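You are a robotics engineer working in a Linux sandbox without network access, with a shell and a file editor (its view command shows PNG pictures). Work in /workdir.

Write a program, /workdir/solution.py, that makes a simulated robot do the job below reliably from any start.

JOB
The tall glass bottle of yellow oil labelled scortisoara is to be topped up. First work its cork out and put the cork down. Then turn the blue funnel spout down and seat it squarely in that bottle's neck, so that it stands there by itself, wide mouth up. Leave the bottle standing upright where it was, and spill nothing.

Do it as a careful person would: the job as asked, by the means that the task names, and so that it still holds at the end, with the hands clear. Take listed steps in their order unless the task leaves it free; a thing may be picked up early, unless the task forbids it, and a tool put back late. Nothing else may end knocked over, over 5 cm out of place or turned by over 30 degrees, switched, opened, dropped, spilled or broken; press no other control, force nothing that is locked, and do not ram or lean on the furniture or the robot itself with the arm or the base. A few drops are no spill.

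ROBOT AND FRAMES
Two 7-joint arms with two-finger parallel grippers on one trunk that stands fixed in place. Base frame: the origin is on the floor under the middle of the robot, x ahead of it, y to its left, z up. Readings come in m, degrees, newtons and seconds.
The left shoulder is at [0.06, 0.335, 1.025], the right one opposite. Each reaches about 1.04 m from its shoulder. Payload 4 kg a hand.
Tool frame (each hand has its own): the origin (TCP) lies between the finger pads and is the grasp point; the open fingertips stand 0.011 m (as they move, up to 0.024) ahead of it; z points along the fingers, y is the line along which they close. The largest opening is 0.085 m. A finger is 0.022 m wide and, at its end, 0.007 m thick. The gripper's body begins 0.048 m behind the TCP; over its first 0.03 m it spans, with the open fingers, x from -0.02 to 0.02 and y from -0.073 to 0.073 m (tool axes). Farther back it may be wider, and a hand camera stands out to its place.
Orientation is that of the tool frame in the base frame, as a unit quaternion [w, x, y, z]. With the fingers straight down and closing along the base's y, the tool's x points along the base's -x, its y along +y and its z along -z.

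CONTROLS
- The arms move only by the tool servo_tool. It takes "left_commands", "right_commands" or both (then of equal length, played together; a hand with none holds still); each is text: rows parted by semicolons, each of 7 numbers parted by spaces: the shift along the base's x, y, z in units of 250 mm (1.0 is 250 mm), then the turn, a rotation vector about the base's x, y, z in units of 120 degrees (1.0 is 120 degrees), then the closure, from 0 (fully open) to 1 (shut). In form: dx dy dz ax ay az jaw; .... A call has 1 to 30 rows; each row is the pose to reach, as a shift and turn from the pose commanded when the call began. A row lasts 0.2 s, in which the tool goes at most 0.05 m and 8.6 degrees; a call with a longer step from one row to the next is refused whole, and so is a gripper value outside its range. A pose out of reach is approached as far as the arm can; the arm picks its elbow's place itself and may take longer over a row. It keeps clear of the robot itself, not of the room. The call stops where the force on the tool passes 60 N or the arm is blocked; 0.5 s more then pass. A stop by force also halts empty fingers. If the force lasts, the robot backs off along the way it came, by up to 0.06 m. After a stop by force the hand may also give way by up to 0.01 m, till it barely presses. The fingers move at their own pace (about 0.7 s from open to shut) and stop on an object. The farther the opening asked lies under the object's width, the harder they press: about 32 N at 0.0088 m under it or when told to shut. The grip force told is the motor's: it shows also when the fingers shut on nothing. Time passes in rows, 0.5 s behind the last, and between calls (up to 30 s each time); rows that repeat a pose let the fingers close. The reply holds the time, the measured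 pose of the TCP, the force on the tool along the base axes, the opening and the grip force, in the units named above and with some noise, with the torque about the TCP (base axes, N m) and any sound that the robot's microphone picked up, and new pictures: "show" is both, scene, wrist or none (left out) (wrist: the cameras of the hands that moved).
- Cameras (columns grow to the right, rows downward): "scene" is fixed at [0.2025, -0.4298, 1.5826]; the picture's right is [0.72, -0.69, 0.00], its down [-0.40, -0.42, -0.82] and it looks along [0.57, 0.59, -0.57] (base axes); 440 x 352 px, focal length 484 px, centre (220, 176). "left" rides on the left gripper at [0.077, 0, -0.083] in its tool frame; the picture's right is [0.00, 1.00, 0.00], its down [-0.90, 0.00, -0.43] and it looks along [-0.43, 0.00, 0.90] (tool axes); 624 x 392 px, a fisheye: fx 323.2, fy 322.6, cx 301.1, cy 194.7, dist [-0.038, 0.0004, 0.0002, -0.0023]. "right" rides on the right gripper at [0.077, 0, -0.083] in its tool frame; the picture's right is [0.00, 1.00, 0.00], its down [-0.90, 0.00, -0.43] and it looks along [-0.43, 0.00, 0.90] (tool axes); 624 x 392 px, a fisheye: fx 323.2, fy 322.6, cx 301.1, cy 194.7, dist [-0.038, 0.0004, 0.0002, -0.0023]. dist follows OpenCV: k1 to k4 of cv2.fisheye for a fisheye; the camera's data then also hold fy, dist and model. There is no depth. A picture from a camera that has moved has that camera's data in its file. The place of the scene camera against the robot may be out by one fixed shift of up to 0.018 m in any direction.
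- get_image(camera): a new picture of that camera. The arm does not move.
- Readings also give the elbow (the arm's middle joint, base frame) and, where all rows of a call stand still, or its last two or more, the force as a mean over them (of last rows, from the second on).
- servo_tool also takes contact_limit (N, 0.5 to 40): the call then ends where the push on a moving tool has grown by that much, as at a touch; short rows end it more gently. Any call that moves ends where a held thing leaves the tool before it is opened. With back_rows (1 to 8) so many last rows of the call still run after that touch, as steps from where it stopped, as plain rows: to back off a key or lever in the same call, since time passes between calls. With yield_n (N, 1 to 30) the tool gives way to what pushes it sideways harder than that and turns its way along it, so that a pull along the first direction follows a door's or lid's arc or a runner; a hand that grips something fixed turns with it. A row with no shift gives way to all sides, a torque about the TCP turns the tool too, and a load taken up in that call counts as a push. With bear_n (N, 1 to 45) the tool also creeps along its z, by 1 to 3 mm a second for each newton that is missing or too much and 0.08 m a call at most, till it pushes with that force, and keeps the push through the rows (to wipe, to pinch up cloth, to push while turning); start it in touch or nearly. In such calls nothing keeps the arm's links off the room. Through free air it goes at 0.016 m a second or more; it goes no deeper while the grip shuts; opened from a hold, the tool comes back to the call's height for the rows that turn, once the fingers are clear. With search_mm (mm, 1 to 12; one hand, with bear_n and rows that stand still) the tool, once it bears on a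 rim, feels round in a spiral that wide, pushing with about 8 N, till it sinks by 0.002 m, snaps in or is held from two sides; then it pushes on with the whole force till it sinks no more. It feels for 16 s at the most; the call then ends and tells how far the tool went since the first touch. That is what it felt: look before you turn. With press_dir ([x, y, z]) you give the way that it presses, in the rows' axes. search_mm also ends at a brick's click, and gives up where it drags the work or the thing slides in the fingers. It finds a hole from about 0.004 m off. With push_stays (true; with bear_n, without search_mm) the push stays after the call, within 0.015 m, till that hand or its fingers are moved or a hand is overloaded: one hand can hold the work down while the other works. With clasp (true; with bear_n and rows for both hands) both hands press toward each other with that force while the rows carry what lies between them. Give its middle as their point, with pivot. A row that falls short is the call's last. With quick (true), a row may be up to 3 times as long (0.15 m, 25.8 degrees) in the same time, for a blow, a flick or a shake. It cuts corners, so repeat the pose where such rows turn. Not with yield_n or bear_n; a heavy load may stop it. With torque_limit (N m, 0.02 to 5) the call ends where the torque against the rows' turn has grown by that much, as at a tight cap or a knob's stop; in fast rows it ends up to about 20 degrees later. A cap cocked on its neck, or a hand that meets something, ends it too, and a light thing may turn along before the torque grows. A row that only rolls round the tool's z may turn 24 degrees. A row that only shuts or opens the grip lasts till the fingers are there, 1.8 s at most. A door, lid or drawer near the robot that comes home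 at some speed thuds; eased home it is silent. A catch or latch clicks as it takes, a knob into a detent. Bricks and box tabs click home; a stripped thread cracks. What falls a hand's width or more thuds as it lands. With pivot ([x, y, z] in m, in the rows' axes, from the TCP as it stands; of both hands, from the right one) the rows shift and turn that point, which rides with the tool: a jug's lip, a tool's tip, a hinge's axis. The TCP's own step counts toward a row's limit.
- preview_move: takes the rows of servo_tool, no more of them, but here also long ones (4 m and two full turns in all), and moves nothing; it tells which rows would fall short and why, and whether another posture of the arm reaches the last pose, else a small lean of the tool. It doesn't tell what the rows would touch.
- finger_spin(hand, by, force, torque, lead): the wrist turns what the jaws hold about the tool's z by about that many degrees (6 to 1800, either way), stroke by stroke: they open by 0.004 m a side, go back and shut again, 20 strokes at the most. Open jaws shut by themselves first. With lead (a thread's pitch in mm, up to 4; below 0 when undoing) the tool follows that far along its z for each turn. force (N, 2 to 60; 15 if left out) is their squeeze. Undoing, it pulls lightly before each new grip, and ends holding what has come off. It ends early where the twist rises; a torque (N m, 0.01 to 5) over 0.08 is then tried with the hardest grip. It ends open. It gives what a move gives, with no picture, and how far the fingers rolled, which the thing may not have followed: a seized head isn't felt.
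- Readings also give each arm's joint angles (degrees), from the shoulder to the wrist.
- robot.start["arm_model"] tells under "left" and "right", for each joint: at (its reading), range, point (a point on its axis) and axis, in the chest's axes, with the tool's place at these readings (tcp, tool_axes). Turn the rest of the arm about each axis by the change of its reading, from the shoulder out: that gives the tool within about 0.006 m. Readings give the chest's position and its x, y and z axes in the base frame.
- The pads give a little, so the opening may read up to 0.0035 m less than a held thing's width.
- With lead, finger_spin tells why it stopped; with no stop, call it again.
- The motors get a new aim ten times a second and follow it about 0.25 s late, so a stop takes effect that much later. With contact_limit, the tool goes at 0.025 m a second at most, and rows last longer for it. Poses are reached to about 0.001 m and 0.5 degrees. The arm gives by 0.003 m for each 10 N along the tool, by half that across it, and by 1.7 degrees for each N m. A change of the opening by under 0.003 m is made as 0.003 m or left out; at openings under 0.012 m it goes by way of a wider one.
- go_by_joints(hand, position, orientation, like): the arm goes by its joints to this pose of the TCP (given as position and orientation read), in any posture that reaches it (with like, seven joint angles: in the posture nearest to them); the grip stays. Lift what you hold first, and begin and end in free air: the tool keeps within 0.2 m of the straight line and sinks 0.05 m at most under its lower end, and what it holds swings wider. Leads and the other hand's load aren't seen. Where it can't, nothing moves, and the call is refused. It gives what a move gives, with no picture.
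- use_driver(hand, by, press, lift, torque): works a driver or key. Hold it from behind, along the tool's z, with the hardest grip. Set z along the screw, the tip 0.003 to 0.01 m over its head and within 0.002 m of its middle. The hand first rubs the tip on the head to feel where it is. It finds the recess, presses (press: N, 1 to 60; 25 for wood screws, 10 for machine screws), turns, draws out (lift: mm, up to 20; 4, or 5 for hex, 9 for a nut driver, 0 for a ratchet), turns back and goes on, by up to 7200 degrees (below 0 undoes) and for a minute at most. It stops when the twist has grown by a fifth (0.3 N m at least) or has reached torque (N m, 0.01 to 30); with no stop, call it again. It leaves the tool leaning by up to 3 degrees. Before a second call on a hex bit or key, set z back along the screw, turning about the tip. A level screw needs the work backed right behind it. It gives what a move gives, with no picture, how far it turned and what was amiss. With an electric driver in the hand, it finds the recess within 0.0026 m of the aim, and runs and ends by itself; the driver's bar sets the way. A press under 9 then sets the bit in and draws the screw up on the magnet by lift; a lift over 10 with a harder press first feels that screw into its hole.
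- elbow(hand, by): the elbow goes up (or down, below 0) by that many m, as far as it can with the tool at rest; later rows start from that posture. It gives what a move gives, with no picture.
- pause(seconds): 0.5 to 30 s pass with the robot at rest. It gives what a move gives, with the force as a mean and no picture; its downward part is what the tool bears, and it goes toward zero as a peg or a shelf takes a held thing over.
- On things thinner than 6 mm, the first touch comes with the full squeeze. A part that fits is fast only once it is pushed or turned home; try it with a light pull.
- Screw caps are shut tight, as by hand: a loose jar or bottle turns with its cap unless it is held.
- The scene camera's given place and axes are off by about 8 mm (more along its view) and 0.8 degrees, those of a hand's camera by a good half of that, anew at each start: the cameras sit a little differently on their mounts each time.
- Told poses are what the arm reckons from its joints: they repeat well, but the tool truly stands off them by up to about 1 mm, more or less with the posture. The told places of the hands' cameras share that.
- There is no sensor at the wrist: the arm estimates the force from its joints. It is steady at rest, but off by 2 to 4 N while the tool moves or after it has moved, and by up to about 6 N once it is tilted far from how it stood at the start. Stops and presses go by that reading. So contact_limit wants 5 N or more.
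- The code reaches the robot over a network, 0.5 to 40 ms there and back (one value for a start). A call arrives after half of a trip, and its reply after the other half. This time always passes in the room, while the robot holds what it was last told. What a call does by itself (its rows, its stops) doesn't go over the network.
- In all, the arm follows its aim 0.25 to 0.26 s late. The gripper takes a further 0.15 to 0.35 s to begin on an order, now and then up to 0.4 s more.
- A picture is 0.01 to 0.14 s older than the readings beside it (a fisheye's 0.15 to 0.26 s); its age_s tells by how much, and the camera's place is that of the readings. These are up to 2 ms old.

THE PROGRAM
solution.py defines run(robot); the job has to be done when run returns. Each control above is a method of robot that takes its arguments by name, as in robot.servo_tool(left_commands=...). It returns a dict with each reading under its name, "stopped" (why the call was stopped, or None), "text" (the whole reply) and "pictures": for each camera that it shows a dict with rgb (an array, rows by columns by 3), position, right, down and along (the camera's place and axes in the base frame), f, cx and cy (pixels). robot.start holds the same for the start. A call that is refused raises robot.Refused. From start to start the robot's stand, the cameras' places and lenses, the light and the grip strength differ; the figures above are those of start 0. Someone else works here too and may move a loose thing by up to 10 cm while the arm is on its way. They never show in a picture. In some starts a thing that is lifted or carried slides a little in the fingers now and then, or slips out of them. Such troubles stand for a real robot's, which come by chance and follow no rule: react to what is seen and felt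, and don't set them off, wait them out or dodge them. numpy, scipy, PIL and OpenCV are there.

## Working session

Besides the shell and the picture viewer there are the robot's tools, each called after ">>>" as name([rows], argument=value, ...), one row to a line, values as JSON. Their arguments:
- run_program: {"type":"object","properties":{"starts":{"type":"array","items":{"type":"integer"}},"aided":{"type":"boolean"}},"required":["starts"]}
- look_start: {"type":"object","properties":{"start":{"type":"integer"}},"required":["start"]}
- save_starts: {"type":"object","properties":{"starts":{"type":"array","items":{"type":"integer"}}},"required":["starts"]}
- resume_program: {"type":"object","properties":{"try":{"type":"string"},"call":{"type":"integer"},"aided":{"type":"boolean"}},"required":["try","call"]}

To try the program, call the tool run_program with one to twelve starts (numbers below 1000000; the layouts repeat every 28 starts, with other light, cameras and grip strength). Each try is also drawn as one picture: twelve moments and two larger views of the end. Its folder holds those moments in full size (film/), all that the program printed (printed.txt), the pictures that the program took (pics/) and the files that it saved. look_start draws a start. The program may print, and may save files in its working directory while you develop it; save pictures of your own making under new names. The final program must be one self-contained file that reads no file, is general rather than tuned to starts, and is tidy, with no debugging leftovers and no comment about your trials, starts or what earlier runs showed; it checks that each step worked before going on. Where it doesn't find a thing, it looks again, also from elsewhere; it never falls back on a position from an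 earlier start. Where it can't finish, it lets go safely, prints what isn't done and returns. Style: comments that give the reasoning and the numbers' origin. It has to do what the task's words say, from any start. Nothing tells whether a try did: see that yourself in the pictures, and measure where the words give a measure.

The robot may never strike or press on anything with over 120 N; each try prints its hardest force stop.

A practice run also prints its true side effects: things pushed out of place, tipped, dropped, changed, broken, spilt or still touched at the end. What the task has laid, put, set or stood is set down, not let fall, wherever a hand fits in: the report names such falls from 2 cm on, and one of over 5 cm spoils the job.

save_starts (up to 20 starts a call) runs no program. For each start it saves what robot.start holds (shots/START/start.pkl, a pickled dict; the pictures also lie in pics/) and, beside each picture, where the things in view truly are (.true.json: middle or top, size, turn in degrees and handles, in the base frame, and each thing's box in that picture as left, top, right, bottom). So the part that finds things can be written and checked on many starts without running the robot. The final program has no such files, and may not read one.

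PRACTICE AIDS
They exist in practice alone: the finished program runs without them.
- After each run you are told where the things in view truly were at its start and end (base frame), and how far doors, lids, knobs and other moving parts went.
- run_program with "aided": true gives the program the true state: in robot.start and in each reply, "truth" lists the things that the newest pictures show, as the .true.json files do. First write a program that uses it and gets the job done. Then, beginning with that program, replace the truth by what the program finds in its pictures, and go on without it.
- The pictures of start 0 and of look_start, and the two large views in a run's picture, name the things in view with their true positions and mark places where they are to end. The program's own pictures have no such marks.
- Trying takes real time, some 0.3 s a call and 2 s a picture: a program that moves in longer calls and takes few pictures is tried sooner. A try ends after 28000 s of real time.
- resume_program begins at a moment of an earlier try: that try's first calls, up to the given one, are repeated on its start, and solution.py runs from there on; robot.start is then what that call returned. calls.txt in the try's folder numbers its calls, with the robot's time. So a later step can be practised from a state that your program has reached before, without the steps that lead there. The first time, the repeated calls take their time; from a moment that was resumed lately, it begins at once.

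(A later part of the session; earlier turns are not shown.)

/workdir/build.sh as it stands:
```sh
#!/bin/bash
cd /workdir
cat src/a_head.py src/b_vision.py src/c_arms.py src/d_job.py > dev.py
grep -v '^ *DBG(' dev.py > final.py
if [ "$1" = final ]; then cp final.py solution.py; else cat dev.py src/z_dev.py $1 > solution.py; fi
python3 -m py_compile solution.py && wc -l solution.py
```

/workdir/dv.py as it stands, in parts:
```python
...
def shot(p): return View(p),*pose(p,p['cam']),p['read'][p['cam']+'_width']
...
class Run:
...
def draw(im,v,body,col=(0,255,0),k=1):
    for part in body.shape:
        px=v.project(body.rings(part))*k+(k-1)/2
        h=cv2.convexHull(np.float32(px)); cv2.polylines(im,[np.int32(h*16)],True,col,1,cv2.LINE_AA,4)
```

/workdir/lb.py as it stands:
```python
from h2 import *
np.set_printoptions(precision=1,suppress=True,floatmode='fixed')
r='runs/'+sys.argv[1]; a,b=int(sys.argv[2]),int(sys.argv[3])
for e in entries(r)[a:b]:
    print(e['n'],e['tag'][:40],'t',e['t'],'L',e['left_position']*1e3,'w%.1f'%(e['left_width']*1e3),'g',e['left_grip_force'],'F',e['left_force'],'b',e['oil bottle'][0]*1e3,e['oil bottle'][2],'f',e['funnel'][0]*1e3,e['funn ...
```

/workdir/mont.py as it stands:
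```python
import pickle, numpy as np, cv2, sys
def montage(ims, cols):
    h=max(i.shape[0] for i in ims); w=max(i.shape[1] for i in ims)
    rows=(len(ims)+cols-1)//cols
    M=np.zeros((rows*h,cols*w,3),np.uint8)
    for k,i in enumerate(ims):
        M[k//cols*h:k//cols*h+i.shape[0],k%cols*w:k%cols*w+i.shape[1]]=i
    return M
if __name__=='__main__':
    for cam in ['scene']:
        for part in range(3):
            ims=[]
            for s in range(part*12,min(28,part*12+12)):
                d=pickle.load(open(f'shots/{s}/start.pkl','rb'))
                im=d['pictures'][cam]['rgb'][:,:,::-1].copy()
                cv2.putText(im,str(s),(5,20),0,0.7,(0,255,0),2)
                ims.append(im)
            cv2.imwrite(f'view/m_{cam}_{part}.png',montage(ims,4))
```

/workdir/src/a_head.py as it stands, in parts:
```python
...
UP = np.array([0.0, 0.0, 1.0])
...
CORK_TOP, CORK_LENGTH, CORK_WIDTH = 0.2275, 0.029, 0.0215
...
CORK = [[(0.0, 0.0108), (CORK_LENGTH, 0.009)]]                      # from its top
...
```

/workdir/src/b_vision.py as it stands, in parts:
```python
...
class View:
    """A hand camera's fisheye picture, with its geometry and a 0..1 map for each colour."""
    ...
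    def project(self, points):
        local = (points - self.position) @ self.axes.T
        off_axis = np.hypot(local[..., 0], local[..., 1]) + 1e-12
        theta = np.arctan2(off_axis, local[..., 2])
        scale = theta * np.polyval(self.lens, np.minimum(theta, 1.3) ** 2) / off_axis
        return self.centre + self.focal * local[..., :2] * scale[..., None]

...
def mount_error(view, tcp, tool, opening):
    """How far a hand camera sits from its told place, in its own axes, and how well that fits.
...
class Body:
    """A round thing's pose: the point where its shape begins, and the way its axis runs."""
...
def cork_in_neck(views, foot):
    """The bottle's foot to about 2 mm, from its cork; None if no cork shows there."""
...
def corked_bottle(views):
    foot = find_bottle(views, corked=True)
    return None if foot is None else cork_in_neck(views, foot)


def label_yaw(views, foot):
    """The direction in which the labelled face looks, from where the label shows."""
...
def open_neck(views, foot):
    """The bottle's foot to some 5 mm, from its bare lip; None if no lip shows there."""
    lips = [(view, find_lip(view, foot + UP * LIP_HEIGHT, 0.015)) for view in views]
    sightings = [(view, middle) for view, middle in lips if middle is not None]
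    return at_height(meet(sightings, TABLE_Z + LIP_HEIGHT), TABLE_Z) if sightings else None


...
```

>>> run_program(starts=[66,67,68,69,70,71,72,73,74,75,76,77], aided=false)

```text
start 66: the program ran to its end; ended at 153 s after 108 calls; force stops 0; side effects: none; picture: runs/029_start66/film.png
truly, at the start (base frame, m): oil bottle middle [0.889, 0.012, 0.855], turned -52.0 degrees; funnel middle [0.88, 0.19, 0.812], turned -90.0 degrees
truly, at the end (base frame, m): oil bottle middle [0.89, 0.012, 0.855], turned -50.0 degrees; funnel middle [0.895, 0.02, 0.976], turned 55.0 degrees; cork middle [0.883, -0.126, 0.964], turned -16.0 degrees; cork middle [0.884, -0.203, 0.963], turned -1.0 degrees; cork middle [0.889, -0.281, 0.965], turned -36.0 degrees; cork middle [0.97, -0.166, 0.968], turned -15.0 degrees; oil bottle middle [0.883, -0.126, 0.856], turned -16.0 degrees; cork middle [0.95, -0.286, 0.966], turned -35.0 degrees; oil bottle middle [0.884, -0.203, 0.855], turned -1.0 degrees; cork middle [0.784, -0.035, 0.764], turned -50.0 degrees; oil bottle middle [0.889, -0.281, 0.856], turned -36.0 degrees; oil bottle middle [0.97, -0.166, 0.858], turned -15.0 degrees; oil bottle middle [0.95, -0.286, 0.857], turned -35.0 degrees; pliers handle middle [1.071, -0.277, 0.762], turned to -0.0 degrees (shut 0.0, open 7.0); note spike middle [1.009, -0.398, 0.865], turned -28.0 degrees; pliers middle [1.11, -0.275, 0.761], turned 60.0 degrees
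truly, parts that move: tare button slides from 0 (shut) to 1 (open) mm: -0 at the start, -0 to -0 on the way, -0 at the end; pliers handle turns from 0 (shut) to 7 (open) degrees: -0 at the start, -0 to -0 on the way, -0 at the end; scale power button slides from 0 (shut) to 1 (open) mm: -0 at the start, -0 to -0 on the way, -0 at the end

start 67: the program ran to its end; ended at 131 s after 95 calls; force stops 0; side effects: none; picture: runs/029_start67/film.png
truly, at the start (base frame, m): oil bottle middle [0.889, -0.038, 0.855], turned -52.0 degrees; funnel middle [0.88, 0.14, 0.812], turned -90.0 degrees
truly, at the end (base frame, m): oil bottle middle [0.889, -0.039, 0.855], turned -52.0 degrees; funnel middle [0.894, -0.031, 0.976], turned 53.0 degrees; cork middle [0.883, -0.176, 0.964], turned -16.0 degrees; cork middle [0.884, -0.253, 0.963], turned -1.0 degrees; cork middle [0.889, -0.331, 0.965], turned -36.0 degrees; cork middle [0.97, -0.216, 0.968], turned -15.0 degrees; cork middle [0.95, -0.336, 0.966], turned -35.0 degrees; oil bottle middle [0.883, -0.176, 0.856], turned -16.0 degrees; oil bottle middle [0.884, -0.253, 0.855], turned -1.0 degrees; cork middle [0.785, -0.088, 0.764], turned -53.0 degrees; oil bottle middle [0.889, -0.331, 0.856], turned -36.0 degrees; oil bottle middle [0.97, -0.216, 0.858], turned -15.0 degrees; oil bottle middle [0.95, -0.336, 0.857], turned -35.0 degrees; pliers handle middle [1.071, -0.327, 0.762], turned to -0.0 degrees (shut 0.0, open 7.0); pliers middle [1.11, -0.325, 0.761], turned 60.0 degrees
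truly, parts that move: pliers handle turns from 0 (shut) to 7 (open) degrees: -0 at the start, -0 to -0 on the way, -0 at the end; tare button slides from 0 (shut) to 1 (open) mm: -0 at the start, -0 to -0 on the way, -0 at the end; scale power button slides from 0 (shut) to 1 (open) mm: -0 at the start, -0 to -0 on the way, -0 at the end

start 68: the program ran to its end; ended at 134 s after 95 calls; force stops 0; side effects: none; picture: runs/029_start68/film.png
truly, at the start (base frame, m): oil bottle middle [0.889, 0.012, 0.855], turned -52.0 degrees; funnel middle [0.88, 0.19, 0.812], turned -90.0 degrees
truly, at the end (base frame, m): oil bottle middle [0.888, 0.009, 0.855], turned -54.0 degrees; funnel middle [0.893, 0.017, 0.976], turned 51.0 degrees; cork middle [0.883, -0.126, 0.964], turned -16.0 degrees; cork middle [0.884, -0.203, 0.963], turned -1.0 degrees; cork middle [0.889, -0.281, 0.965], turned -36.0 degrees; cork middle [0.97, -0.166, 0.968], turned -15.0 degrees; cork middle [0.95, -0.286, 0.966], turned -35.0 degrees; oil bottle middle [0.883, -0.126, 0.856], turned -16.0 degrees; oil bottle middle [0.884, -0.203, 0.855], turned -1.0 degrees; cork middle [0.785, -0.038, 0.764], turned -55.0 degrees; oil bottle middle [0.889, -0.281, 0.856], turned -36.0 degrees; oil bottle middle [0.97, -0.166, 0.858], turned -15.0 degrees; oil bottle middle [0.95, -0.286, 0.857], turned -35.0 degrees; pliers handle middle [1.071, -0.277, 0.762], turned to -0.0 degrees (shut 0.0, open 7.0); pliers middle [1.11, -0.275, 0.761], turned 60.0 degrees
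truly, parts that move: tare button slides from 0 (shut) to 1 (open) mm: -0 at the start, -0 to -0 on the way, -0 at the end; pliers handle turns from 0 (shut) to 7 (open) degrees: -0 at the start, -0 to -0 on the way, -0 at the end; scale power button slides from 0 (shut) to 1 (open) mm: -0 at the start, -0 to -0 on the way, -0 at the end

start 69: the program ran to its end; ended at 148 s after 108 calls; force stops 0; side effects: none; picture: runs/029_start69/film.png
truly, at the start (base frame, m): oil bottle middle [0.889, -0.038, 0.855], turned -52.0 degrees; funnel middle [0.88, 0.14, 0.812], turned -90.0 degrees
truly, at the end (base frame, m): oil bottle middle [0.889, -0.039, 0.855], turned -53.0 degrees; funnel middle [0.895, -0.031, 0.976], turned 52.0 degrees; cork middle [0.883, -0.176, 0.964], turned -16.0 degrees; cork middle [0.884, -0.253, 0.963], turned -1.0 degrees; cork middle [0.889, -0.331, 0.965], turned -36.0 degrees; cork middle [0.97, -0.216, 0.968], turned -15.0 degrees; cork middle [0.95, -0.336, 0.966], turned -35.0 degrees; oil bottle middle [0.883, -0.176, 0.856], turned -16.0 degrees; oil bottle middle [0.884, -0.253, 0.855], turned -1.0 degrees; cork middle [0.782, -0.088, 0.764], turned -53.0 degrees; oil bottle middle [0.889, -0.331, 0.856], turned -36.0 degrees; oil bottle middle [0.97, -0.216, 0.858], turned -15.0 degrees; oil bottle middle [0.95, -0.336, 0.857], turned -35.0 degrees; pliers handle middle [1.071, -0.327, 0.762], turned to -0.0 degrees (shut 0.0, open 7.0); note spike middle [1.009, -0.448, 0.865], turned -28.0 degrees; pliers middle [1.11, -0.325, 0.761], turned 60.0 degrees
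truly, parts that move: pliers handle turns from 0 (shut) to 7 (open) degrees: -0 at the start, -0 to -0 on the way, -0 at the end; tare button slides from 0 (shut) to 1 (open) mm: -0 at the start, -0 to -0 on the way, -0 at the end; scale power button slides from 0 (shut) to 1 (open) mm: -0 at the start, -0 to -0 on the way, -0 at the end

start 70: the program ran to its end; ended at 130 s after 95 calls; force stops 0; side effects: none; picture: runs/029_start70/film.png
truly, at the start (base frame, m): oil bottle middle [0.889, 0.012, 0.855], turned -52.0 degrees; funnel middle [0.88, 0.19, 0.812], turned -90.0 degrees
truly, at the end (base frame, m): oil bottle middle [0.886, 0.005, 0.855], turned -50.0 degrees; funnel middle [0.891, 0.013, 0.976], turned 55.0 degrees; cork middle [0.883, -0.126, 0.964], turned -16.0 degrees; cork middle [0.884, -0.203, 0.963], turned -1.0 degrees; cork middle [0.889, -0.281, 0.965], turned -36.0 degrees; cork middle [0.97, -0.166, 0.968], turned -15.0 degrees; cork middle [0.95, -0.286, 0.966], turned -35.0 degrees; oil bottle middle [0.883, -0.126, 0.856], turned -16.0 degrees; oil bottle middle [0.884, -0.203, 0.855], turned -1.0 degrees; cork middle [0.779, -0.043, 0.764], turned -51.0 degrees; oil bottle middle [0.889, -0.281, 0.856], turned -36.0 degrees; oil bottle middle [0.97, -0.166, 0.858], turned -15.0 degrees; oil bottle middle [0.95, -0.286, 0.857], turned -35.0 degrees; pliers handle middle [1.071, -0.277, 0.762], turned to -0.0 degrees (shut 0.0, open 7.0); pliers middle [1.11, -0.275, 0.761], turned 60.0 degrees
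truly, parts that move: tare button slides from 0 (shut) to 1 (open) mm: -0 at the start, -0 to -0 on the way, -0 at the end; pliers handle turns from 0 (shut) to 7 (open) degrees: -0 at the start, -0 to -0 on the way, -0 at the end; scale power button slides from 0 (shut) to 1 (open) mm: -0 at the start, -0 to -0 on the way, -0 at the end

start 71: the program ran to its end; ended at 130 s after 90 calls; force stops 0; side effects: none; picture: runs/029_start71/film.png
truly, at the start (base frame, m): oil bottle middle [0.889, -0.038, 0.855], turned -52.0 degrees; funnel middle [0.88, 0.14, 0.812], turned -90.0 degrees
truly, at the end (base frame, m): oil bottle middle [0.888, -0.038, 0.855], turned -46.0 degrees; funnel middle [0.894, -0.03, 0.981], turned 54.0 degrees; cork middle [0.883, -0.176, 0.964], turned -16.0 degrees; cork middle [0.884, -0.253, 0.963], turned -1.0 degrees; cork middle [0.889, -0.331, 0.965], turned -36.0 degrees; cork middle [0.97, -0.216, 0.968], turned -15.0 degrees; cork middle [0.95, -0.336, 0.966], turned -35.0 degrees; oil bottle middle [0.883, -0.176, 0.856], turned -16.0 degrees; oil bottle middle [0.884, -0.253, 0.855], turned -1.0 degrees; cork middle [0.785, -0.087, 0.764], turned -48.0 degrees; oil bottle middle [0.889, -0.331, 0.856], turned -36.0 degrees; oil bottle middle [0.97, -0.216, 0.858], turned -15.0 degrees; oil bottle middle [0.95, -0.336, 0.857], turned -35.0 degrees; pliers handle middle [1.071, -0.327, 0.762], turned to -0.0 degrees (shut 0.0, open 7.0); pliers middle [1.11, -0.325, 0.761], turned 60.0 degrees
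truly, parts that move: pliers handle turns from 0 (shut) to 7 (open) degrees: -0 at the start, -0 to -0 on the way, -0 at the end; tare button slides from 0 (shut) to 1 (open) mm: -0 at the start, -0 to -0 on the way, -0 at the end; scale power button slides from 0 (shut) to 1 (open) mm: -0 at the start, -0 to -0 on the way, -0 at the end

start 72: the program ran to its end; ended at 151 s after 108 calls; force stops 0; side effects: none; picture: runs/029_start72/film.png
truly, at the start (base frame, m): oil bottle middle [0.889, 0.012, 0.855], turned -52.0 degrees; funnel middle [0.88, 0.19, 0.812], turned -90.0 degrees
truly, at the end (base frame, m): oil bottle middle [0.891, 0.013, 0.855], turned -51.0 degrees; funnel middle [0.897, 0.021, 0.976], turned 54.0 degrees; cork middle [0.883, -0.126, 0.964], turned -16.0 degrees; cork middle [0.884, -0.203, 0.963], turned -1.0 degrees; cork middle [0.889, -0.281, 0.965], turned -36.0 degrees; cork middle [0.97, -0.166, 0.968], turned -15.0 degrees; oil bottle middle [0.883, -0.126, 0.856], turned -16.0 degrees; cork middle [0.95, -0.286, 0.966], turned -35.0 degrees; oil bottle middle [0.884, -0.203, 0.855], turned -1.0 degrees; cork middle [0.786, -0.035, 0.764], turned -51.0 degrees; oil bottle middle [0.889, -0.281, 0.856], turned -36.0 degrees; oil bottle middle [0.97, -0.166, 0.858], turned -15.0 degrees; oil bottle middle [0.95, -0.286, 0.857], turned -35.0 degrees; pliers handle middle [1.071, -0.277, 0.762], turned to -0.0 degrees (shut 0.0, open 7.0); note spike middle [1.009, -0.398, 0.865], turned -28.0 degrees; pliers middle [1.11, -0.275, 0.761], turned 60.0 degrees
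truly, parts that move: tare button slides from 0 (shut) to 1 (open) mm: -0 at the start, -0 to -0 on the way, -0 at the end; pliers handle turns from 0 (shut) to 7 (open) degrees: -0 at the start, -0 to -0 on the way, -0 at the end; scale power button slides from 0 (shut) to 1 (open) mm: -0 at the start, -0 to -0 on the way, -0 at the end

start 73: the program ran to its end; ended at 133 s after 95 calls; force stops 0; side effects: none; picture: runs/029_start73/film.png
truly, at the start (base frame, m): oil bottle middle [0.889, -0.038, 0.855], turned -52.0 degrees; funnel middle [0.88, 0.14, 0.812], turned -90.0 degrees
truly, at the end (base frame, m): oil bottle middle [0.889, -0.039, 0.855], turned -52.0 degrees; funnel middle [0.895, -0.031, 0.976], turned 54.0 degrees; cork middle [0.883, -0.176, 0.964], turned -16.0 degrees; cork middle [0.884, -0.253, 0.963], turned -1.0 degrees; cork middle [0.889, -0.331, 0.965], turned -36.0 degrees; cork middle [0.97, -0.216, 0.968], turned -15.0 degrees; oil bottle middle [0.883, -0.176, 0.856], turned -16.0 degrees; cork middle [0.95, -0.336, 0.966], turned -35.0 degrees; oil bottle middle [0.884, -0.253, 0.855], turned -1.0 degrees; cork middle [0.784, -0.088, 0.764], turned -72.0 degrees; oil bottle middle [0.889, -0.331, 0.856], turned -36.0 degrees; oil bottle middle [0.97, -0.216, 0.858], turned -15.0 degrees; oil bottle middle [0.95, -0.336, 0.857], turned -35.0 degrees; pliers handle middle [1.071, -0.327, 0.762], turned to -0.0 degrees (shut 0.0, open 7.0); pliers middle [1.11, -0.325, 0.761], turned 60.0 degrees
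truly, parts that move: pliers handle turns from 0 (shut) to 7 (open) degrees: -0 at the start, -0 to -0 on the way, -0 at the end; tare button slides from 0 (shut) to 1 (open) mm: -0 at the start, -0 to -0 on the way, -0 at the end; scale power button slides from 0 (shut) to 1 (open) mm: -0 at the start, -0 to -0 on the way, -0 at the end

start 74: the program ran to its end; ended at 127 s after 95 calls; force stops 0; side effects: none; picture: runs/029_start74/film.png
truly, at the start (base frame, m): oil bottle middle [0.889, 0.012, 0.855], turned -52.0 degrees; funnel middle [0.88, 0.19, 0.812], turned -90.0 degrees
truly, at the end (base frame, m): oil bottle middle [0.889, 0.012, 0.855], turned -53.0 degrees; funnel middle [0.895, 0.019, 0.976], turned 52.0 degrees; cork middle [0.883, -0.126, 0.964], turned -16.0 degrees; cork middle [0.884, -0.203, 0.963], turned -1.0 degrees; cork middle [0.889, -0.281, 0.965], turned -36.0 degrees; cork middle [0.97, -0.166, 0.968], turned -15.0 degrees; oil bottle middle [0.883, -0.126, 0.856], turned -16.0 degrees; cork middle [0.95, -0.286, 0.966], turned -35.0 degrees; oil bottle middle [0.884, -0.203, 0.855], turned -1.0 degrees; cork middle [0.783, -0.039, 0.764], turned -63.0 degrees; oil bottle middle [0.889, -0.281, 0.856], turned -36.0 degrees; oil bottle middle [0.97, -0.166, 0.858], turned -15.0 degrees; oil bottle middle [0.95, -0.286, 0.857], turned -35.0 degrees; pliers handle middle [1.071, -0.277, 0.762], turned to -0.0 degrees (shut 0.0, open 7.0); pliers middle [1.11, -0.275, 0.761], turned 60.0 degrees
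truly, parts that move: tare button slides from 0 (shut) to 1 (open) mm: -0 at the start, -0 to -0 on the way, -0 at the end; pliers handle turns from 0 (shut) to 7 (open) degrees: -0 at the start, -0 to -0 on the way, -0 at the end

start 75: the program ran to its end; ended at 152 s after 108 calls; force stops 0; side effects: none; picture: runs/029_start75/film.png
truly, at the start (base frame, m): oil bottle middle [0.889, -0.038, 0.855], turned -52.0 degrees; funnel middle [0.88, 0.14, 0.812], turned -90.0 degrees
truly, at the end (base frame, m): oil bottle middle [0.889, -0.04, 0.855], turned -50.0 degrees; funnel middle [0.895, -0.032, 0.976], turned 55.0 degrees; cork middle [0.883, -0.176, 0.964], turned -16.0 degrees; cork middle [0.884, -0.253, 0.963], turned -1.0 degrees; cork middle [0.889, -0.331, 0.965], turned -36.0 degrees; cork middle [0.97, -0.216, 0.968], turned -15.0 degrees; cork middle [0.95, -0.336, 0.966], turned -35.0 degrees; oil bottle middle [0.883, -0.176, 0.856], turned -16.0 degrees; oil bottle middle [0.884, -0.253, 0.855], turned -1.0 degrees; cork middle [0.784, -0.089, 0.764], turned -51.0 degrees; oil bottle middle [0.889, -0.331, 0.856], turned -36.0 degrees; oil bottle middle [0.97, -0.216, 0.858], turned -15.0 degrees; oil bottle middle [0.95, -0.336, 0.857], turned -35.0 degrees; pliers handle middle [1.071, -0.327, 0.762], turned to -0.0 degrees (shut 0.0, open 7.0); pliers middle [1.11, -0.325, 0.761], turned 60.0 degrees; kitchen scale middle [0.887, -0.537, 0.759], turned -172.0 degrees
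truly, parts that move: pliers handle turns from 0 (shut) to 7 (open) degrees: -0 at the start, -0 to -0 on the way, -0 at the end; tare button slides from 0 (shut) to 1 (open) mm: -0 at the start, -0 to -0 on the way, -0 at the end; scale power button slides from 0 (shut) to 1 (open) mm: -0 at the start, -0 to -0 on the way, -0 at the end

start 76: the program ran to its end; ended at 131 s after 90 calls; force stops 0; side effects: none; picture: runs/029_start76/film.png
truly, at the start (base frame, m): oil bottle middle [0.889, 0.012, 0.855], turned -52.0 degrees; funnel middle [0.88, 0.19, 0.812], turned -90.0 degrees
truly, at the end (base frame, m): oil bottle middle [0.889, 0.011, 0.855], turned -53.0 degrees; funnel middle [0.895, 0.019, 0.976], turned 52.0 degrees; cork middle [0.883, -0.126, 0.964], turned -16.0 degrees; cork middle [0.884, -0.203, 0.963], turned -1.0 degrees; cork middle [0.889, -0.281, 0.965], turned -36.0 degrees; cork middle [0.97, -0.166, 0.968], turned -15.0 degrees; cork middle [0.95, -0.286, 0.966], turned -35.0 degrees; oil bottle middle [0.883, -0.126, 0.856], turned -16.0 degrees; oil bottle middle [0.884, -0.203, 0.855], turned -1.0 degrees; cork middle [0.784, -0.039, 0.764], turned -53.0 degrees; oil bottle middle [0.889, -0.281, 0.856], turned -36.0 degrees; oil bottle middle [0.97, -0.166, 0.858], turned -15.0 degrees; oil bottle middle [0.95, -0.286, 0.857], turned -35.0 degrees; pliers handle middle [1.071, -0.277, 0.762], turned to -0.0 degrees (shut 0.0, open 7.0); pliers middle [1.11, -0.275, 0.761], turned 60.0 degrees
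truly, parts that move: tare button slides from 0 (shut) to 1 (open) mm: -0 at the start, -0 to -0 on the way, -0 at the end; pliers handle turns from 0 (shut) to 7 (open) degrees: -0 at the start, -0 to -0 on the way, -0 at the end; scale power button slides from 0 (shut) to 1 (open) mm: -0 at the start, -0 to -0 on the way, -0 at the end

start 77: the program ran to its end; ended at 133 s after 95 calls; force stops 0; side effects: none; picture: runs/029_start77/film.png
truly, at the start (base frame, m): oil bottle middle [0.889, -0.038, 0.855], turned -52.0 degrees; funnel middle [0.88, 0.14, 0.812], turned -90.0 degrees
truly, at the end (base frame, m): oil bottle middle [0.888, -0.04, 0.855], turned -56.0 degrees; funnel middle [0.894, -0.032, 0.976], turned 49.0 degrees; cork middle [0.883, -0.176, 0.964], turned -16.0 degrees; cork middle [0.884, -0.253, 0.963], turned -1.0 degrees; cork middle [0.889, -0.331, 0.965], turned -36.0 degrees; cork middle [0.97, -0.216, 0.968], turned -15.0 degrees; oil bottle middle [0.883, -0.176, 0.856], turned -16.0 degrees; cork middle [0.95, -0.336, 0.966], turned -35.0 degrees; oil bottle middle [0.884, -0.253, 0.855], turned -1.0 degrees; cork middle [0.785, -0.09, 0.764], turned -56.0 degrees; oil bottle middle [0.889, -0.331, 0.856], turned -36.0 degrees; oil bottle middle [0.97, -0.216, 0.858], turned -15.0 degrees; oil bottle middle [0.95, -0.336, 0.857], turned -35.0 degrees; pliers handle middle [1.071, -0.327, 0.762], turned to -0.0 degrees (shut 0.0, open 7.0); pliers middle [1.11, -0.325, 0.761], turned 60.0 degrees
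truly, parts that move: pliers handle turns from 0 (shut) to 7 (open) degrees: -0 at the start, -0 to -0 on the way, -0 at the end; tare button slides from 0 (shut) to 1 (open) mm: -0 at the start, -0 to -0 on the way, -0 at the end; scale power button slides from 0 (shut) to 1 (open) mm: -0 at the start, -0 to -0 on the way, -0 at the end
```

```bash
cd /workdir && cp solution.py good1.py && cp -r src src_good1 && cat runs/029_start*/printed.txt | head; ls runs/029_start70 runs/029_start70/film; ls runs/029_start70/pics | tail -6; python3 - <<'EOF'
import glob,cv2
from mont import montage
ims=[]
for s in range(66,78):
    f=sorted(glob.glob(f'runs/029_start{s}/pics/*right.png'))[-1]
    im=cv2.imread(f)[40:360,150:420].copy(); cv2.putText(im,str(s),(5,20),0,0.7,(0,255,0),2); ims.append(im)
cv2.imwrite('view/v.png',montage(ims,6))
EOF
```

```text
runs/029_start70:
calls.txt
film
film.png
pics
printed.txt
solution.py

runs/029_start70/film:
00_0s.png
01_19s.png
02_30s.png
03_41s.png
04_56s.png
05_67s.png
06_72s.png
07_83s.png
08_95s.png
09_106s.png
10_120s.png
11_130s.png
095_left.json
095_left.png
097_right.json
097_right.png
110_right.json
110_right.png
```

View /workdir/view/v.png

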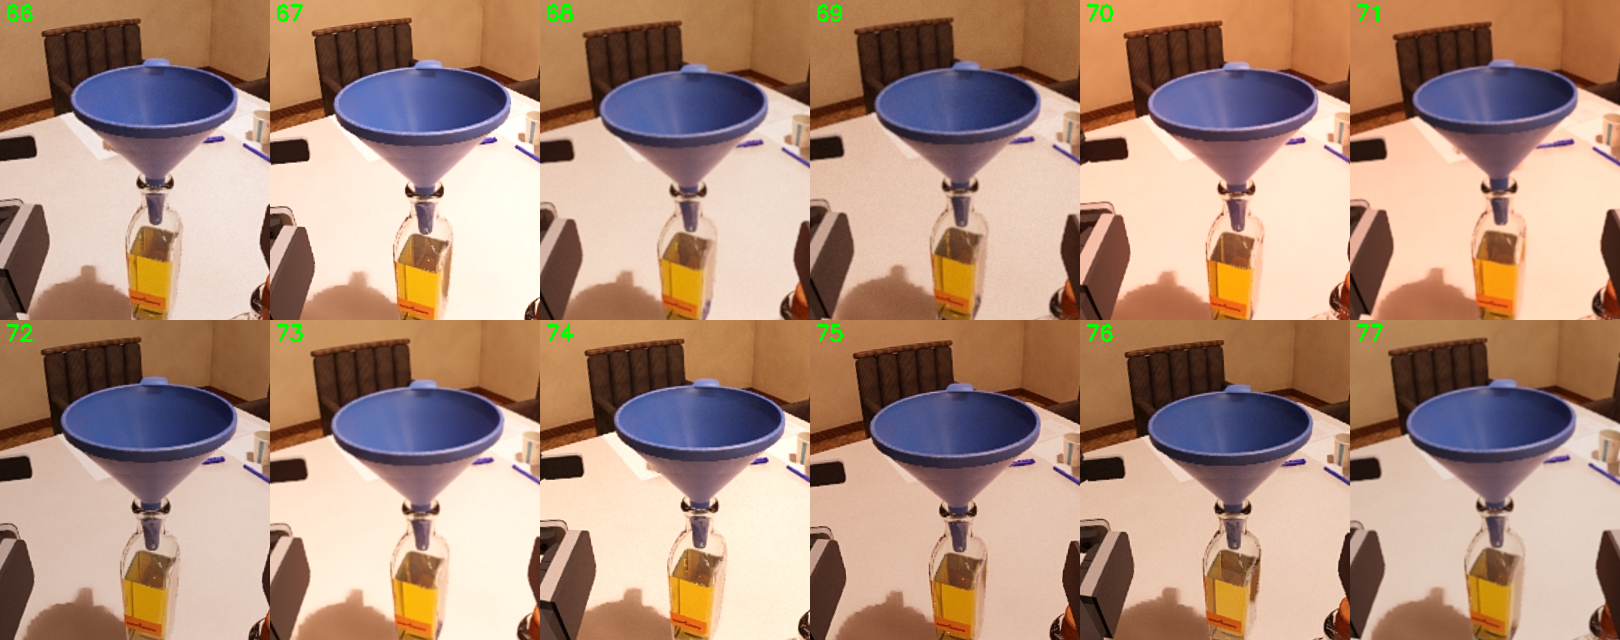

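```bash
cd /workdir && ./build.sh
```

```text
1053 solution.py
```

>>> run_program(starts=[70], aided=true)

```text
start 70: the program ran to its end; ended at 143 s after 108 calls; force stops 0; side effects: none; picture: runs/030_start70/film.png
truly, at the start (base frame, m): oil bottle middle [0.889, 0.012, 0.855], turned -52.0 degrees; funnel middle [0.88, 0.19, 0.812], turned -90.0 degrees
truly, at the end (base frame, m): oil bottle middle [0.888, 0.01, 0.855], turned -51.0 degrees; funnel middle [0.894, 0.018, 0.976], turned 54.0 degrees; cork middle [0.883, -0.126, 0.964], turned -16.0 degrees; cork middle [0.884, -0.203, 0.963], turned -1.0 degrees; cork middle [0.889, -0.281, 0.965], turned -36.0 degrees; cork middle [0.97, -0.166, 0.968], turned -15.0 degrees; cork middle [0.95, -0.286, 0.966], turned -35.0 degrees; oil bottle middle [0.883, -0.126, 0.856], turned -16.0 degrees; oil bottle middle [0.884, -0.203, 0.855], turned -1.0 degrees; cork middle [0.783, -0.039, 0.764], turned -73.0 degrees; oil bottle middle [0.889, -0.281, 0.856], turned -36.0 degrees; oil bottle middle [0.97, -0.166, 0.858], turned -15.0 degrees; oil bottle middle [0.95, -0.286, 0.857], turned -35.0 degrees; pliers handle middle [1.071, -0.277, 0.762], turned to -0.0 degrees (shut 0.0, open 7.0); pliers middle [1.11, -0.275, 0.761], turned 60.0 degrees
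truly, parts that move: tare button slides from 0 (shut) to 1 (open) mm: -0 at the start, -0 to -0 on the way, -0 at the end; pliers handle turns from 0 (shut) to 7 (open) degrees: -0 at the start, -0 to -0 on the way, -0 at the end; scale power button slides from 0 (shut) to 1 (open) mm: -0 at the start, -0 to -0 on the way, -0 at the end
```

```bash
cd /workdir && ls runs/029_start70/pics | grep png | head -20; cat runs/029_start70/pics/$(ls runs/029_start70/pics | grep json | sed -n 5p); cat > t70.py <<'EOF'
from dv import *
import json
R=Run('runs/030_start70')
def load(f):
    j=json.load(open(f[:-3]+'json')); j['rgb']=cv2.imread(f)[:,:,::-1].copy(); return j
F=[f for f in sorted(glob.glob('runs/029_start70/pics/*.png')) if not f.split('/')[-1].startswith('000')]
print(F[:10])
print('E',{k:v*1e3 for k,v in R.E.items()})
P=[load(f) for f in F]
print(P[0].keys())
EOF
python3 t70.py
```

```text
000_left.png
000_right.png
000_scene.png
004_left.png
008_right.png
010_left.png
012_right.png
020_left.png
022_right.png
025_right.png
029_right.png
032_right.png
036_right.png
050_right.png
060_left.png
062_right.png
067_left.png
070_left.png
083_right.png
089_left.png
{"position": [0.5395, -0.2441, 1.1731], "right": [0.3764, -0.9264, 0.0056], "down": [-0.5617, -0.233, -0.7938], "along": [0.7368, 0.2956, -0.6082], "f": 323.2, "cx": 301.1, "cy": 194.7, "fy": 322.6, "dist": [-0.038, 0.0004, 0.0002, -0.0023], "model": "fisheye", "age_s": 0.2}['runs/029_start70/pics/004_left.png', 'runs/029_start70/pics/008_right.png', 'runs/029_start70/pics/010_left.png', 'runs/029_start70/pics/012_right.png', 'runs/029_start70/pics/020_left.png', 'runs/029_start70/pics/022_right.png', 'runs/029_start70/pics/025_right.png', 'runs/029_start70/pics/029_right.png', 'runs/029_start70/pics/032_right.png',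 'runs/029_start70/pics/036_right.png']
E {'left': array([-0.5, -2.9, 13.1]), 'right': array([-3.1,  0.6,  4.9])}
dict_keys(['position', 'right', 'down', 'along', 'f', 'cx', 'cy', 'fy', 'dist', 'model', 'age_s', 'rgb'])
```

```bash
cd /workdir && cat >> t70.py <<'EOF'
E={}
for i,c in ((0,'left'),(1,'right')):
    _,tcp,A,w=shot(R.P[i]); E[c],q=mount_error(View(P[i]),tcp,A,w); print(c,E[c]*1e3,q)
def V(i): return View(P[i],E['left' if 'left' in F[i] else 'right'])
true=np.array([.889,.012,.75])
b=corked_bottle([V(2),V(3)]); print('first',(b-true)*1e3)
for name,vs in (('both',[V(4),V(5)]),('left',[V(4)]),('right',[V(5)]),('r2',[V(6)]),('r3',[V(7)])):
    f=cork_in_neck(vs,b); print(name,None if f is None else (f-true)*1e3)
b2=corked_bottle([R.V(2),R.V(3)]); print('rerun first',(b2-true)*1e3)
for name,vs in (('both',[R.V(4),R.V(5)]),('left',[R.V(4)]),('right',[R.V(5)])):
    f=cork_in_neck(vs,b2); print(name,None if f is None else (f-true)*1e3)
ims=[]
for i in (4,5):
    v=V(i); im=P[i]['rgb'][:,:,::-1].copy(); f=cork_in_neck([v],b)
    k=3; im=cv2.resize(im,None,fx=k,fy=k,interpolation=cv2.INTER_CUBIC); m=cv2.resize(cv2.cvtColor(np.uint8(v.cork*255),cv2.COLOR_GRAY2BGR),None,fx=k,fy=k)
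    c=np.int32(v.project(true+CORK_TOP*UP)*k)
    if f is not None: draw(im,v,Body(CORK,f+CORK_TOP*UP,-UP),k=k)
    y0=max(c[1]-120,0)
    ims+=[x[y0:y0+330,c[0]-165:c[0]+165] for x in (im,m)]
cv2.imwrite('view/v.png',montage(ims,4))
EOF
python3 t70.py | tail -12
```

```text
['runs/029_start70/pics/004_left.png', 'runs/029_start70/pics/008_right.png', 'runs/029_start70/pics/010_left.png', 'runs/029_start70/pics/012_right.png', 'runs/029_start70/pics/020_left.png', 'runs/029_start70/pics/022_right.png', 'runs/029_start70/pics/025_right.png', 'runs/029_start70/pics/029_right.png', 'runs/029_start70/pics/032_right.png', 'runs/029_start70/pics/036_right.png']
E {'left': array([-0.5, -2.9, 13.1]), 'right': array([-3.1,  0.6,  4.9])}
dict_keys(['position', 'right', 'down', 'along', 'f', 'cx', 'cy', 'fy', 'dist', 'model', 'age_s', 'rgb'])Traceback (most recent call last):
  File "/workdir/t70.py", line 13, in <module>
    _,tcp,A,w=shot(R.P[i]); E[c],q=mount_error(View(P[i]),tcp,A,w); print(c,E[c]*1e3,q)
              ~~~~^^^^^^^^
  File "/workdir/dv.py", line 7, in shot
    def shot(p): return View(p),*pose(p,p['cam']),p['read'][p['cam']+'_width']
                        ~~~~^^^
  File "<string>", line 94, in __init__
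KeyError: 'fy'
```

View /workdir/view/v.png

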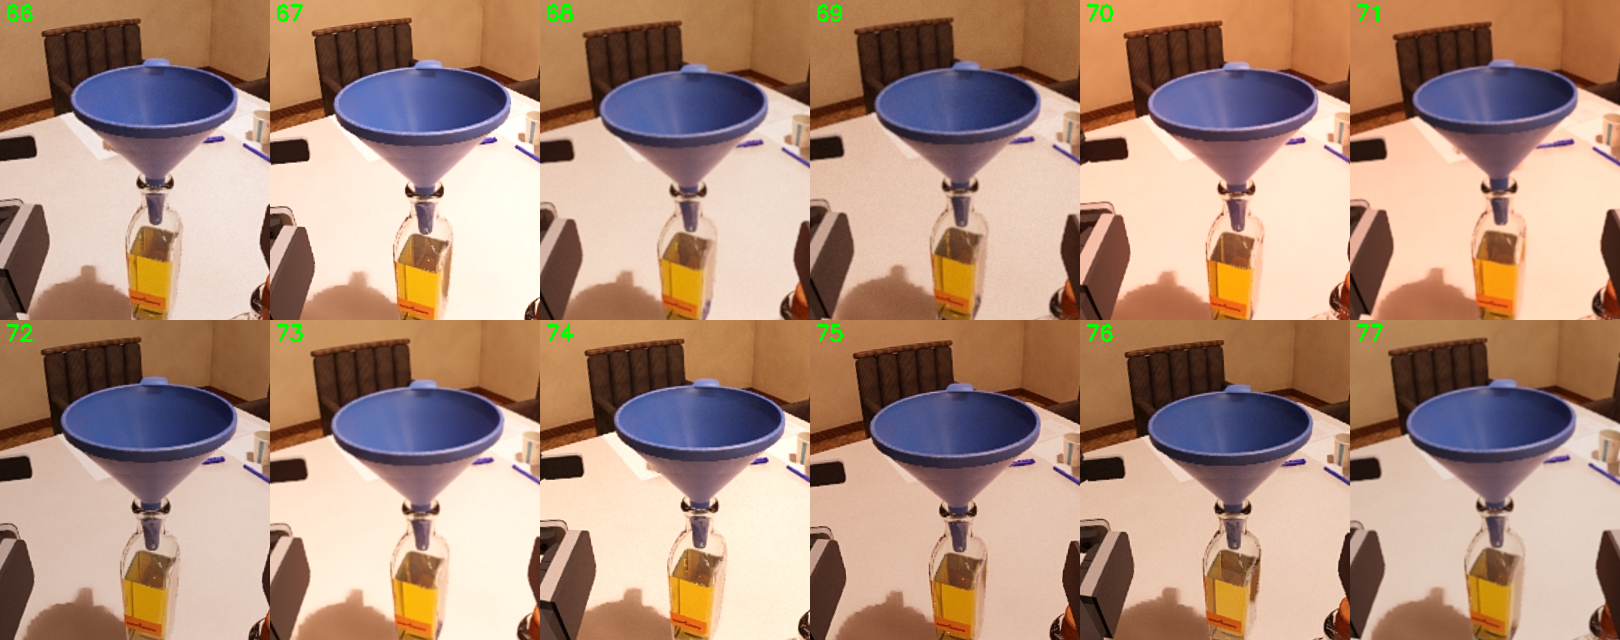

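```bash
cd /workdir && sed -i "s/^R=Run('runs\/030_start70')/R=Run('runs\/030_start70'); R.P=R.P[3:]/; s/^print(F\[:10\])//; s/^print(P\[0\].keys())//" t70.py && python3 t70.py | tail -14
```

```text
E {'left': array([-0.5, -2.9, 13.1]), 'right': array([-3.1,  0.6,  4.9])}
left [-0.5 -2.9 13.1] 0.6896459
right [-3.4  0.8  4.7] 0.7054721
first [-0.4 -0.9  0.0]
both [-0.2 -0.8  0.0]
left [-0.0 -0.9  0.0]
right [-0.8 -1.5  0.0]
r2 [-0.7 -1.4  0.0]
r3 [-0.9 -1.6  0.0]
rerun first [-0.0 -1.0  0.0]
both [-0.2 -1.2  0.0]
left [ 0.2 -1.7  0.0]
right [-0.4 -1.2  0.0]
```

```bash
cd /workdir && cat >> t70.py <<'EOF'
print('---')
for i,f in enumerate(F):
    if i<6: continue
    v=V(i)
    c=cork_in_neck([v],b) if i<10 else None
    o=open_neck([v],b)
    print(i,f[-13:],'cam',v.position*1e3,'cork',None if c is None else (c-true)*1e3,'lip',None if o is None else (o-true)*1e3)
EOF
python3 t70.py | sed -n '/---/,$p'; cat runs/029_start70/calls.txt | tr '\n' ';' | cut -c1-2200
```

```text
---
6 025_right.png cam [ 776.9 -162.0 1112.5] cork [-0.7 -1.4  0.0] lip [-1.9 -3.2  0.0]
7 029_right.png cam [ 776.9 -162.0 1112.4] cork [-0.9 -1.6  0.0] lip [-1.9 -3.2  0.0]
8 032_right.png cam [ 776.8 -162.0 1112.5] cork [-3.7 -8.4  0.0] lip [ -4.9 -10.4   0.0]
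9 036_right.png cam [ 791.8  -16.3 1113.3] cork [-4.2 -7.8  0.0] lip [-10.3  -9.3   0.0]
10 050_right.png cam [697.8 -63.0 929.6] cork None lip None
11 /060_left.png cam [  550.9   241.4  1166.1] cork None lip [  2.3 -13.1   0.0]
12 062_right.png cam [ 541.4 -240.0 1169.1] cork None lip [-5.9 -8.7  0.0]
13 /067_left.png cam [  761.0   256.7  1051.1] cork None lip [-30.9  30.4   0.0]
14 /070_left.png cam [ 756.5  261.0  933.9] cork None lip None
15 083_right.png cam [ 773.4 -167.3 1111.7] cork None lip [ -4.9 -10.3   0.0]
16 /089_left.png cam [ 815.9   35.6  942.3] cork None lip [-2.0 -5.6  0.0]
17 091_right.png cam [ 773.5 -167.6 1111.7] cork None lip [ -4.7 -10.5   0.0]
18 /095_left.png cam [ 822.2   31.4  939.5] cork None lip [-1.9 -5.7  0.0]
19 097_right.png cam [ 773.5 -167.6 1111.7] cork None lip [ -4.9 -10.4   0.0]
20 110_right.png cam [ 773.6 -167.6 1111.8] cork None lip [ -4.7 -10.5   0.0]
1 9.5 s go_by_joints;2 10.5 s pause;3 10.5 s get_image;4 19.1 s go_by_joints;5 20.1 s pause;6 20.1 s get_image;7 21.2 s pause;8 21.3 s get_image;9 22.3 s pause;10 22.3 s get_image;11 24.6 s servo_tool;12 25.5 s servo_tool;13 27.4 s servo_tool;14 28.9 s servo_tool;15 29.9 s pause;16 29.9 s get_image;17 30.9 s pause;18 30.9 s get_image;19 32.9 s servo_tool;20 33.9 s pause;21 33.9 s get_image;22 35.3 s servo_tool;23 36.3 s pause;24 36.3 s get_image;25 38.2 s servo_tool;26 39.3 s pause;27 39.3 s get_image;28 41.3 s servo_tool;29 42.3 s pause;30 42.3 s get_image;31 44.1 s servo_tool;32 45.8 s servo_tool;33 50.4 s servo_tool;34 52.7 s servo_tool;35 54.0 s servo_tool;36 55.7 s servo_tool;37 57.4 s servo_tool;38 59.1 s servo_tool;39 60.4 s servo_tool;40 61.4 s pause;41 61.4 s get_image;42 63.6 s servo_tool;43 65.3 s servo_tool;44 67.2 s servo_tool;45 68.4 s servo_tool;46 70.1 s servo_tool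;47 72.4 s servo_tool;48 73.4 s pause;49 73.4 s get_image;50 74.4 s pause;51 74.4 s get_image;52 76.5 s servo_tool;53 77.8 s servo_tool;54 78.8 s pause;55 78.8 s get_image;56 80.8 s servo_tool;57 81.8 s pause;58 81.8 s get_image;59 83.4 s servo_tool;60 85.9 s servo_tool;61 87.6 s servo_tool;62 88.5 s servo_tool;63 91.6 s servo_tool;64 94.7 s servo_tool;65 96.6 s servo_tool;66 97.5 s servo_tool;67 98.5 s pause;68 98.5 s get_image;69 100.3 s servo_tool;70 101.8 s servo_tool;71 102.8 s servo_tool;72 103.8 s pause;73 103.8 s get_image;74 104.8 s pause;75 104.8 s get_image;76 106.1 s servo_tool;77 107.1 s pause;78 107.1 s get_image;79 108.1 s pause;80 108.1 s get_image;81 109.3 s servo_tool;82 111.6 s servo_tool;83 113.3 s servo_tool;84 115.0 s servo_tool;85 116.7 s servo_tool;86 118.4 s servo_tool;87 120.1 s servo_tool;88 121.8 s servo_tool;89 123.7 s servo_tool;90 124.7 s pause;91 124.7 s get_image;92 126.1 s servo_tool;93 127.2 s servo_tool;94 128.5 s servo_tool;95 129.6 s servo_tool;
```

```bash
cd /workdir && python3 - <<'EOF'
import cv2,glob
from mont import montage
ims=[]
for r in ('029_start70','030_start70'):
    F=sorted(glob.glob(f'runs/{r}/pics/*right.png'))
    for f in F[5:7]:
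        im=cv2.resize(cv2.imread(f)[60:330,130:430],None,fx=1.3,fy=1.3,interpolation=cv2.INTER_CUBIC); cv2.putText(im,f[5:8]+f[-14:-4],(5,20),0,0.6,(0,255,0),2); ims.append(im)
cv2.imwrite('view/v.png',montage(ims,4))
EOF
python3 lb.py 030_start70 19 35 | cut -c1-160; python3 - <<'EOF'
import sys; sys.path.insert(0,'/workdir')
import os; os.chdir('/workdir')
exec(open('t70.py').read().split('ims=[]')[0].replace('print(','(lambda *a:0)('))
vs=[V(4),V(5)]; f=cork_in_neck(vs,b); print('yaw',label_yaw([V(2),V(3)],b),label_yaw(vs,f))
EOF
```

```text
19 reach_bottle<hold_bottle servo_tool left t 32.8 L [842.4  63.0 860.7] w85.2 g 0.1 F [-1.9  0.8 -0.5] b [889.0  12.0 855.0] 0 f [880.0 190.0 812.0] 0
20 reach_bottle<hold_bottle pause t 33.8 L [842.1  63.2 860.3] w85.2 g 0.0 F [-2.3  1.4 -0.6] b [889.0  12.0 855.0] 0 f [880.0 190.0 812.0] 0
21 reach_bottle<hold_bottle get_image right t 33.8 L [842.1  63.2 860.3] w85.2 g 0.0 F [-2.3  1.4 -0.6] b [889.0  12.0 855.0] 0 f [880.0 190.0 812.0] 0
22 reach_bottle<hold_bottle servo_tool left t 35.2 L [888.6  10.8 859.6] w85.2 g 0.0 F [-2.2  1.3 -0.2] b [889.0  12.0 855.0] 0 f [880.0 190.0 812.0] 0
23 reach_bottle<hold_bottle pause t 36.2 L [888.5  11.0 860.3] w85.2 g 0.1 F [-2.1  1.0 -0.2] b [889.0  12.0 855.0] 0 f [880.0 190.0 812.0] 0
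24 reach_bottle<hold_bottle get_image right t 36.2 L [888.5  11.0 860.3] w85.2 g 0.1 F [-2.1  1.0 -0.2] b [889.0  12.0 855.0] 0 f [880.0 190.0 812.0] 0
25 hold_bottle servo_tool left t 38.2 L [888.9  11.5 860.5] w47.6 g 24.3 F [-1.9  1.1 -0.3] b [889.0  11.0 856.0] 0 f [880.0 190.0 812.0] 0
26 pull_cork pause t 39.2 L [888.9  11.5 860.5] w47.6 g 23.9 F [-2.1  1.1 -0.5] b [889.0  11.0 856.0] 0 f [880.0 190.0 812.0] 0
27 pull_cork get_image right t 39.2 L [888.9  11.5 860.5] w47.6 g 23.9 F [-2.1  1.1 -0.5] b [889.0  11.0 856.0] 0 f [880.0 190.0 812.0] 0
28 pull_cork servo_tool right t 41.9 L [889.0  11.5 860.5] w47.6 g 23.9 F [-2.4  2.0 -0.5] b [889.0  11.0 856.0] 0 f [880.0 190.0 812.0] 0
29 pull_cork pause t 42.9 L [889.0  11.5 860.5] w47.6 g 24.5 F [-2.7  1.9 -0.2] b [889.0  11.0 856.0] 0 f [880.0 190.0 812.0] 0
30 pull_cork get_image right t 42.9 L [889.0  11.5 860.5] w47.6 g 24.5 F [-2.7  1.9 -0.2] b [889.0  11.0 856.0] 0 f [880.0 190.0 812.0] 0
31 pull_cork servo_tool right t 45.3 L [888.9  11.3 860.2] w47.6 g 24.4 F [-2.6  1.7 -0.5] b [889.0  11.0 856.0] 0 f [880.0 190.0 812.0] 0
32 pull_cork servo_tool right t 47.2 L [888.9  11.3 860.2] w47.6 g 24.1 F [-2.6  2.0 -0.4] b [889.0  11.0 855.0] 0 f [880.0 190.0 812.0] 0
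33 work_cork_out<pull_cork servo_tool right t 51.2 L [888.3  10.7 860.1] w47.2 g 23.3 F [-1.5  2.5  2.3] b [888.0  10.0 855.0] 0 f [880.0 190.0 812.0] 0
34 work_cork_out<pull_cork servo_tool right t 52.9 L [888.3  10.7 860.1] w47.2 g 23.5 F [-1.9  2.3  2.6] b [888.0  10.0 855.0] 0 f [880.0 190.0 812.0] 0
yaw 215.0 222.0
```

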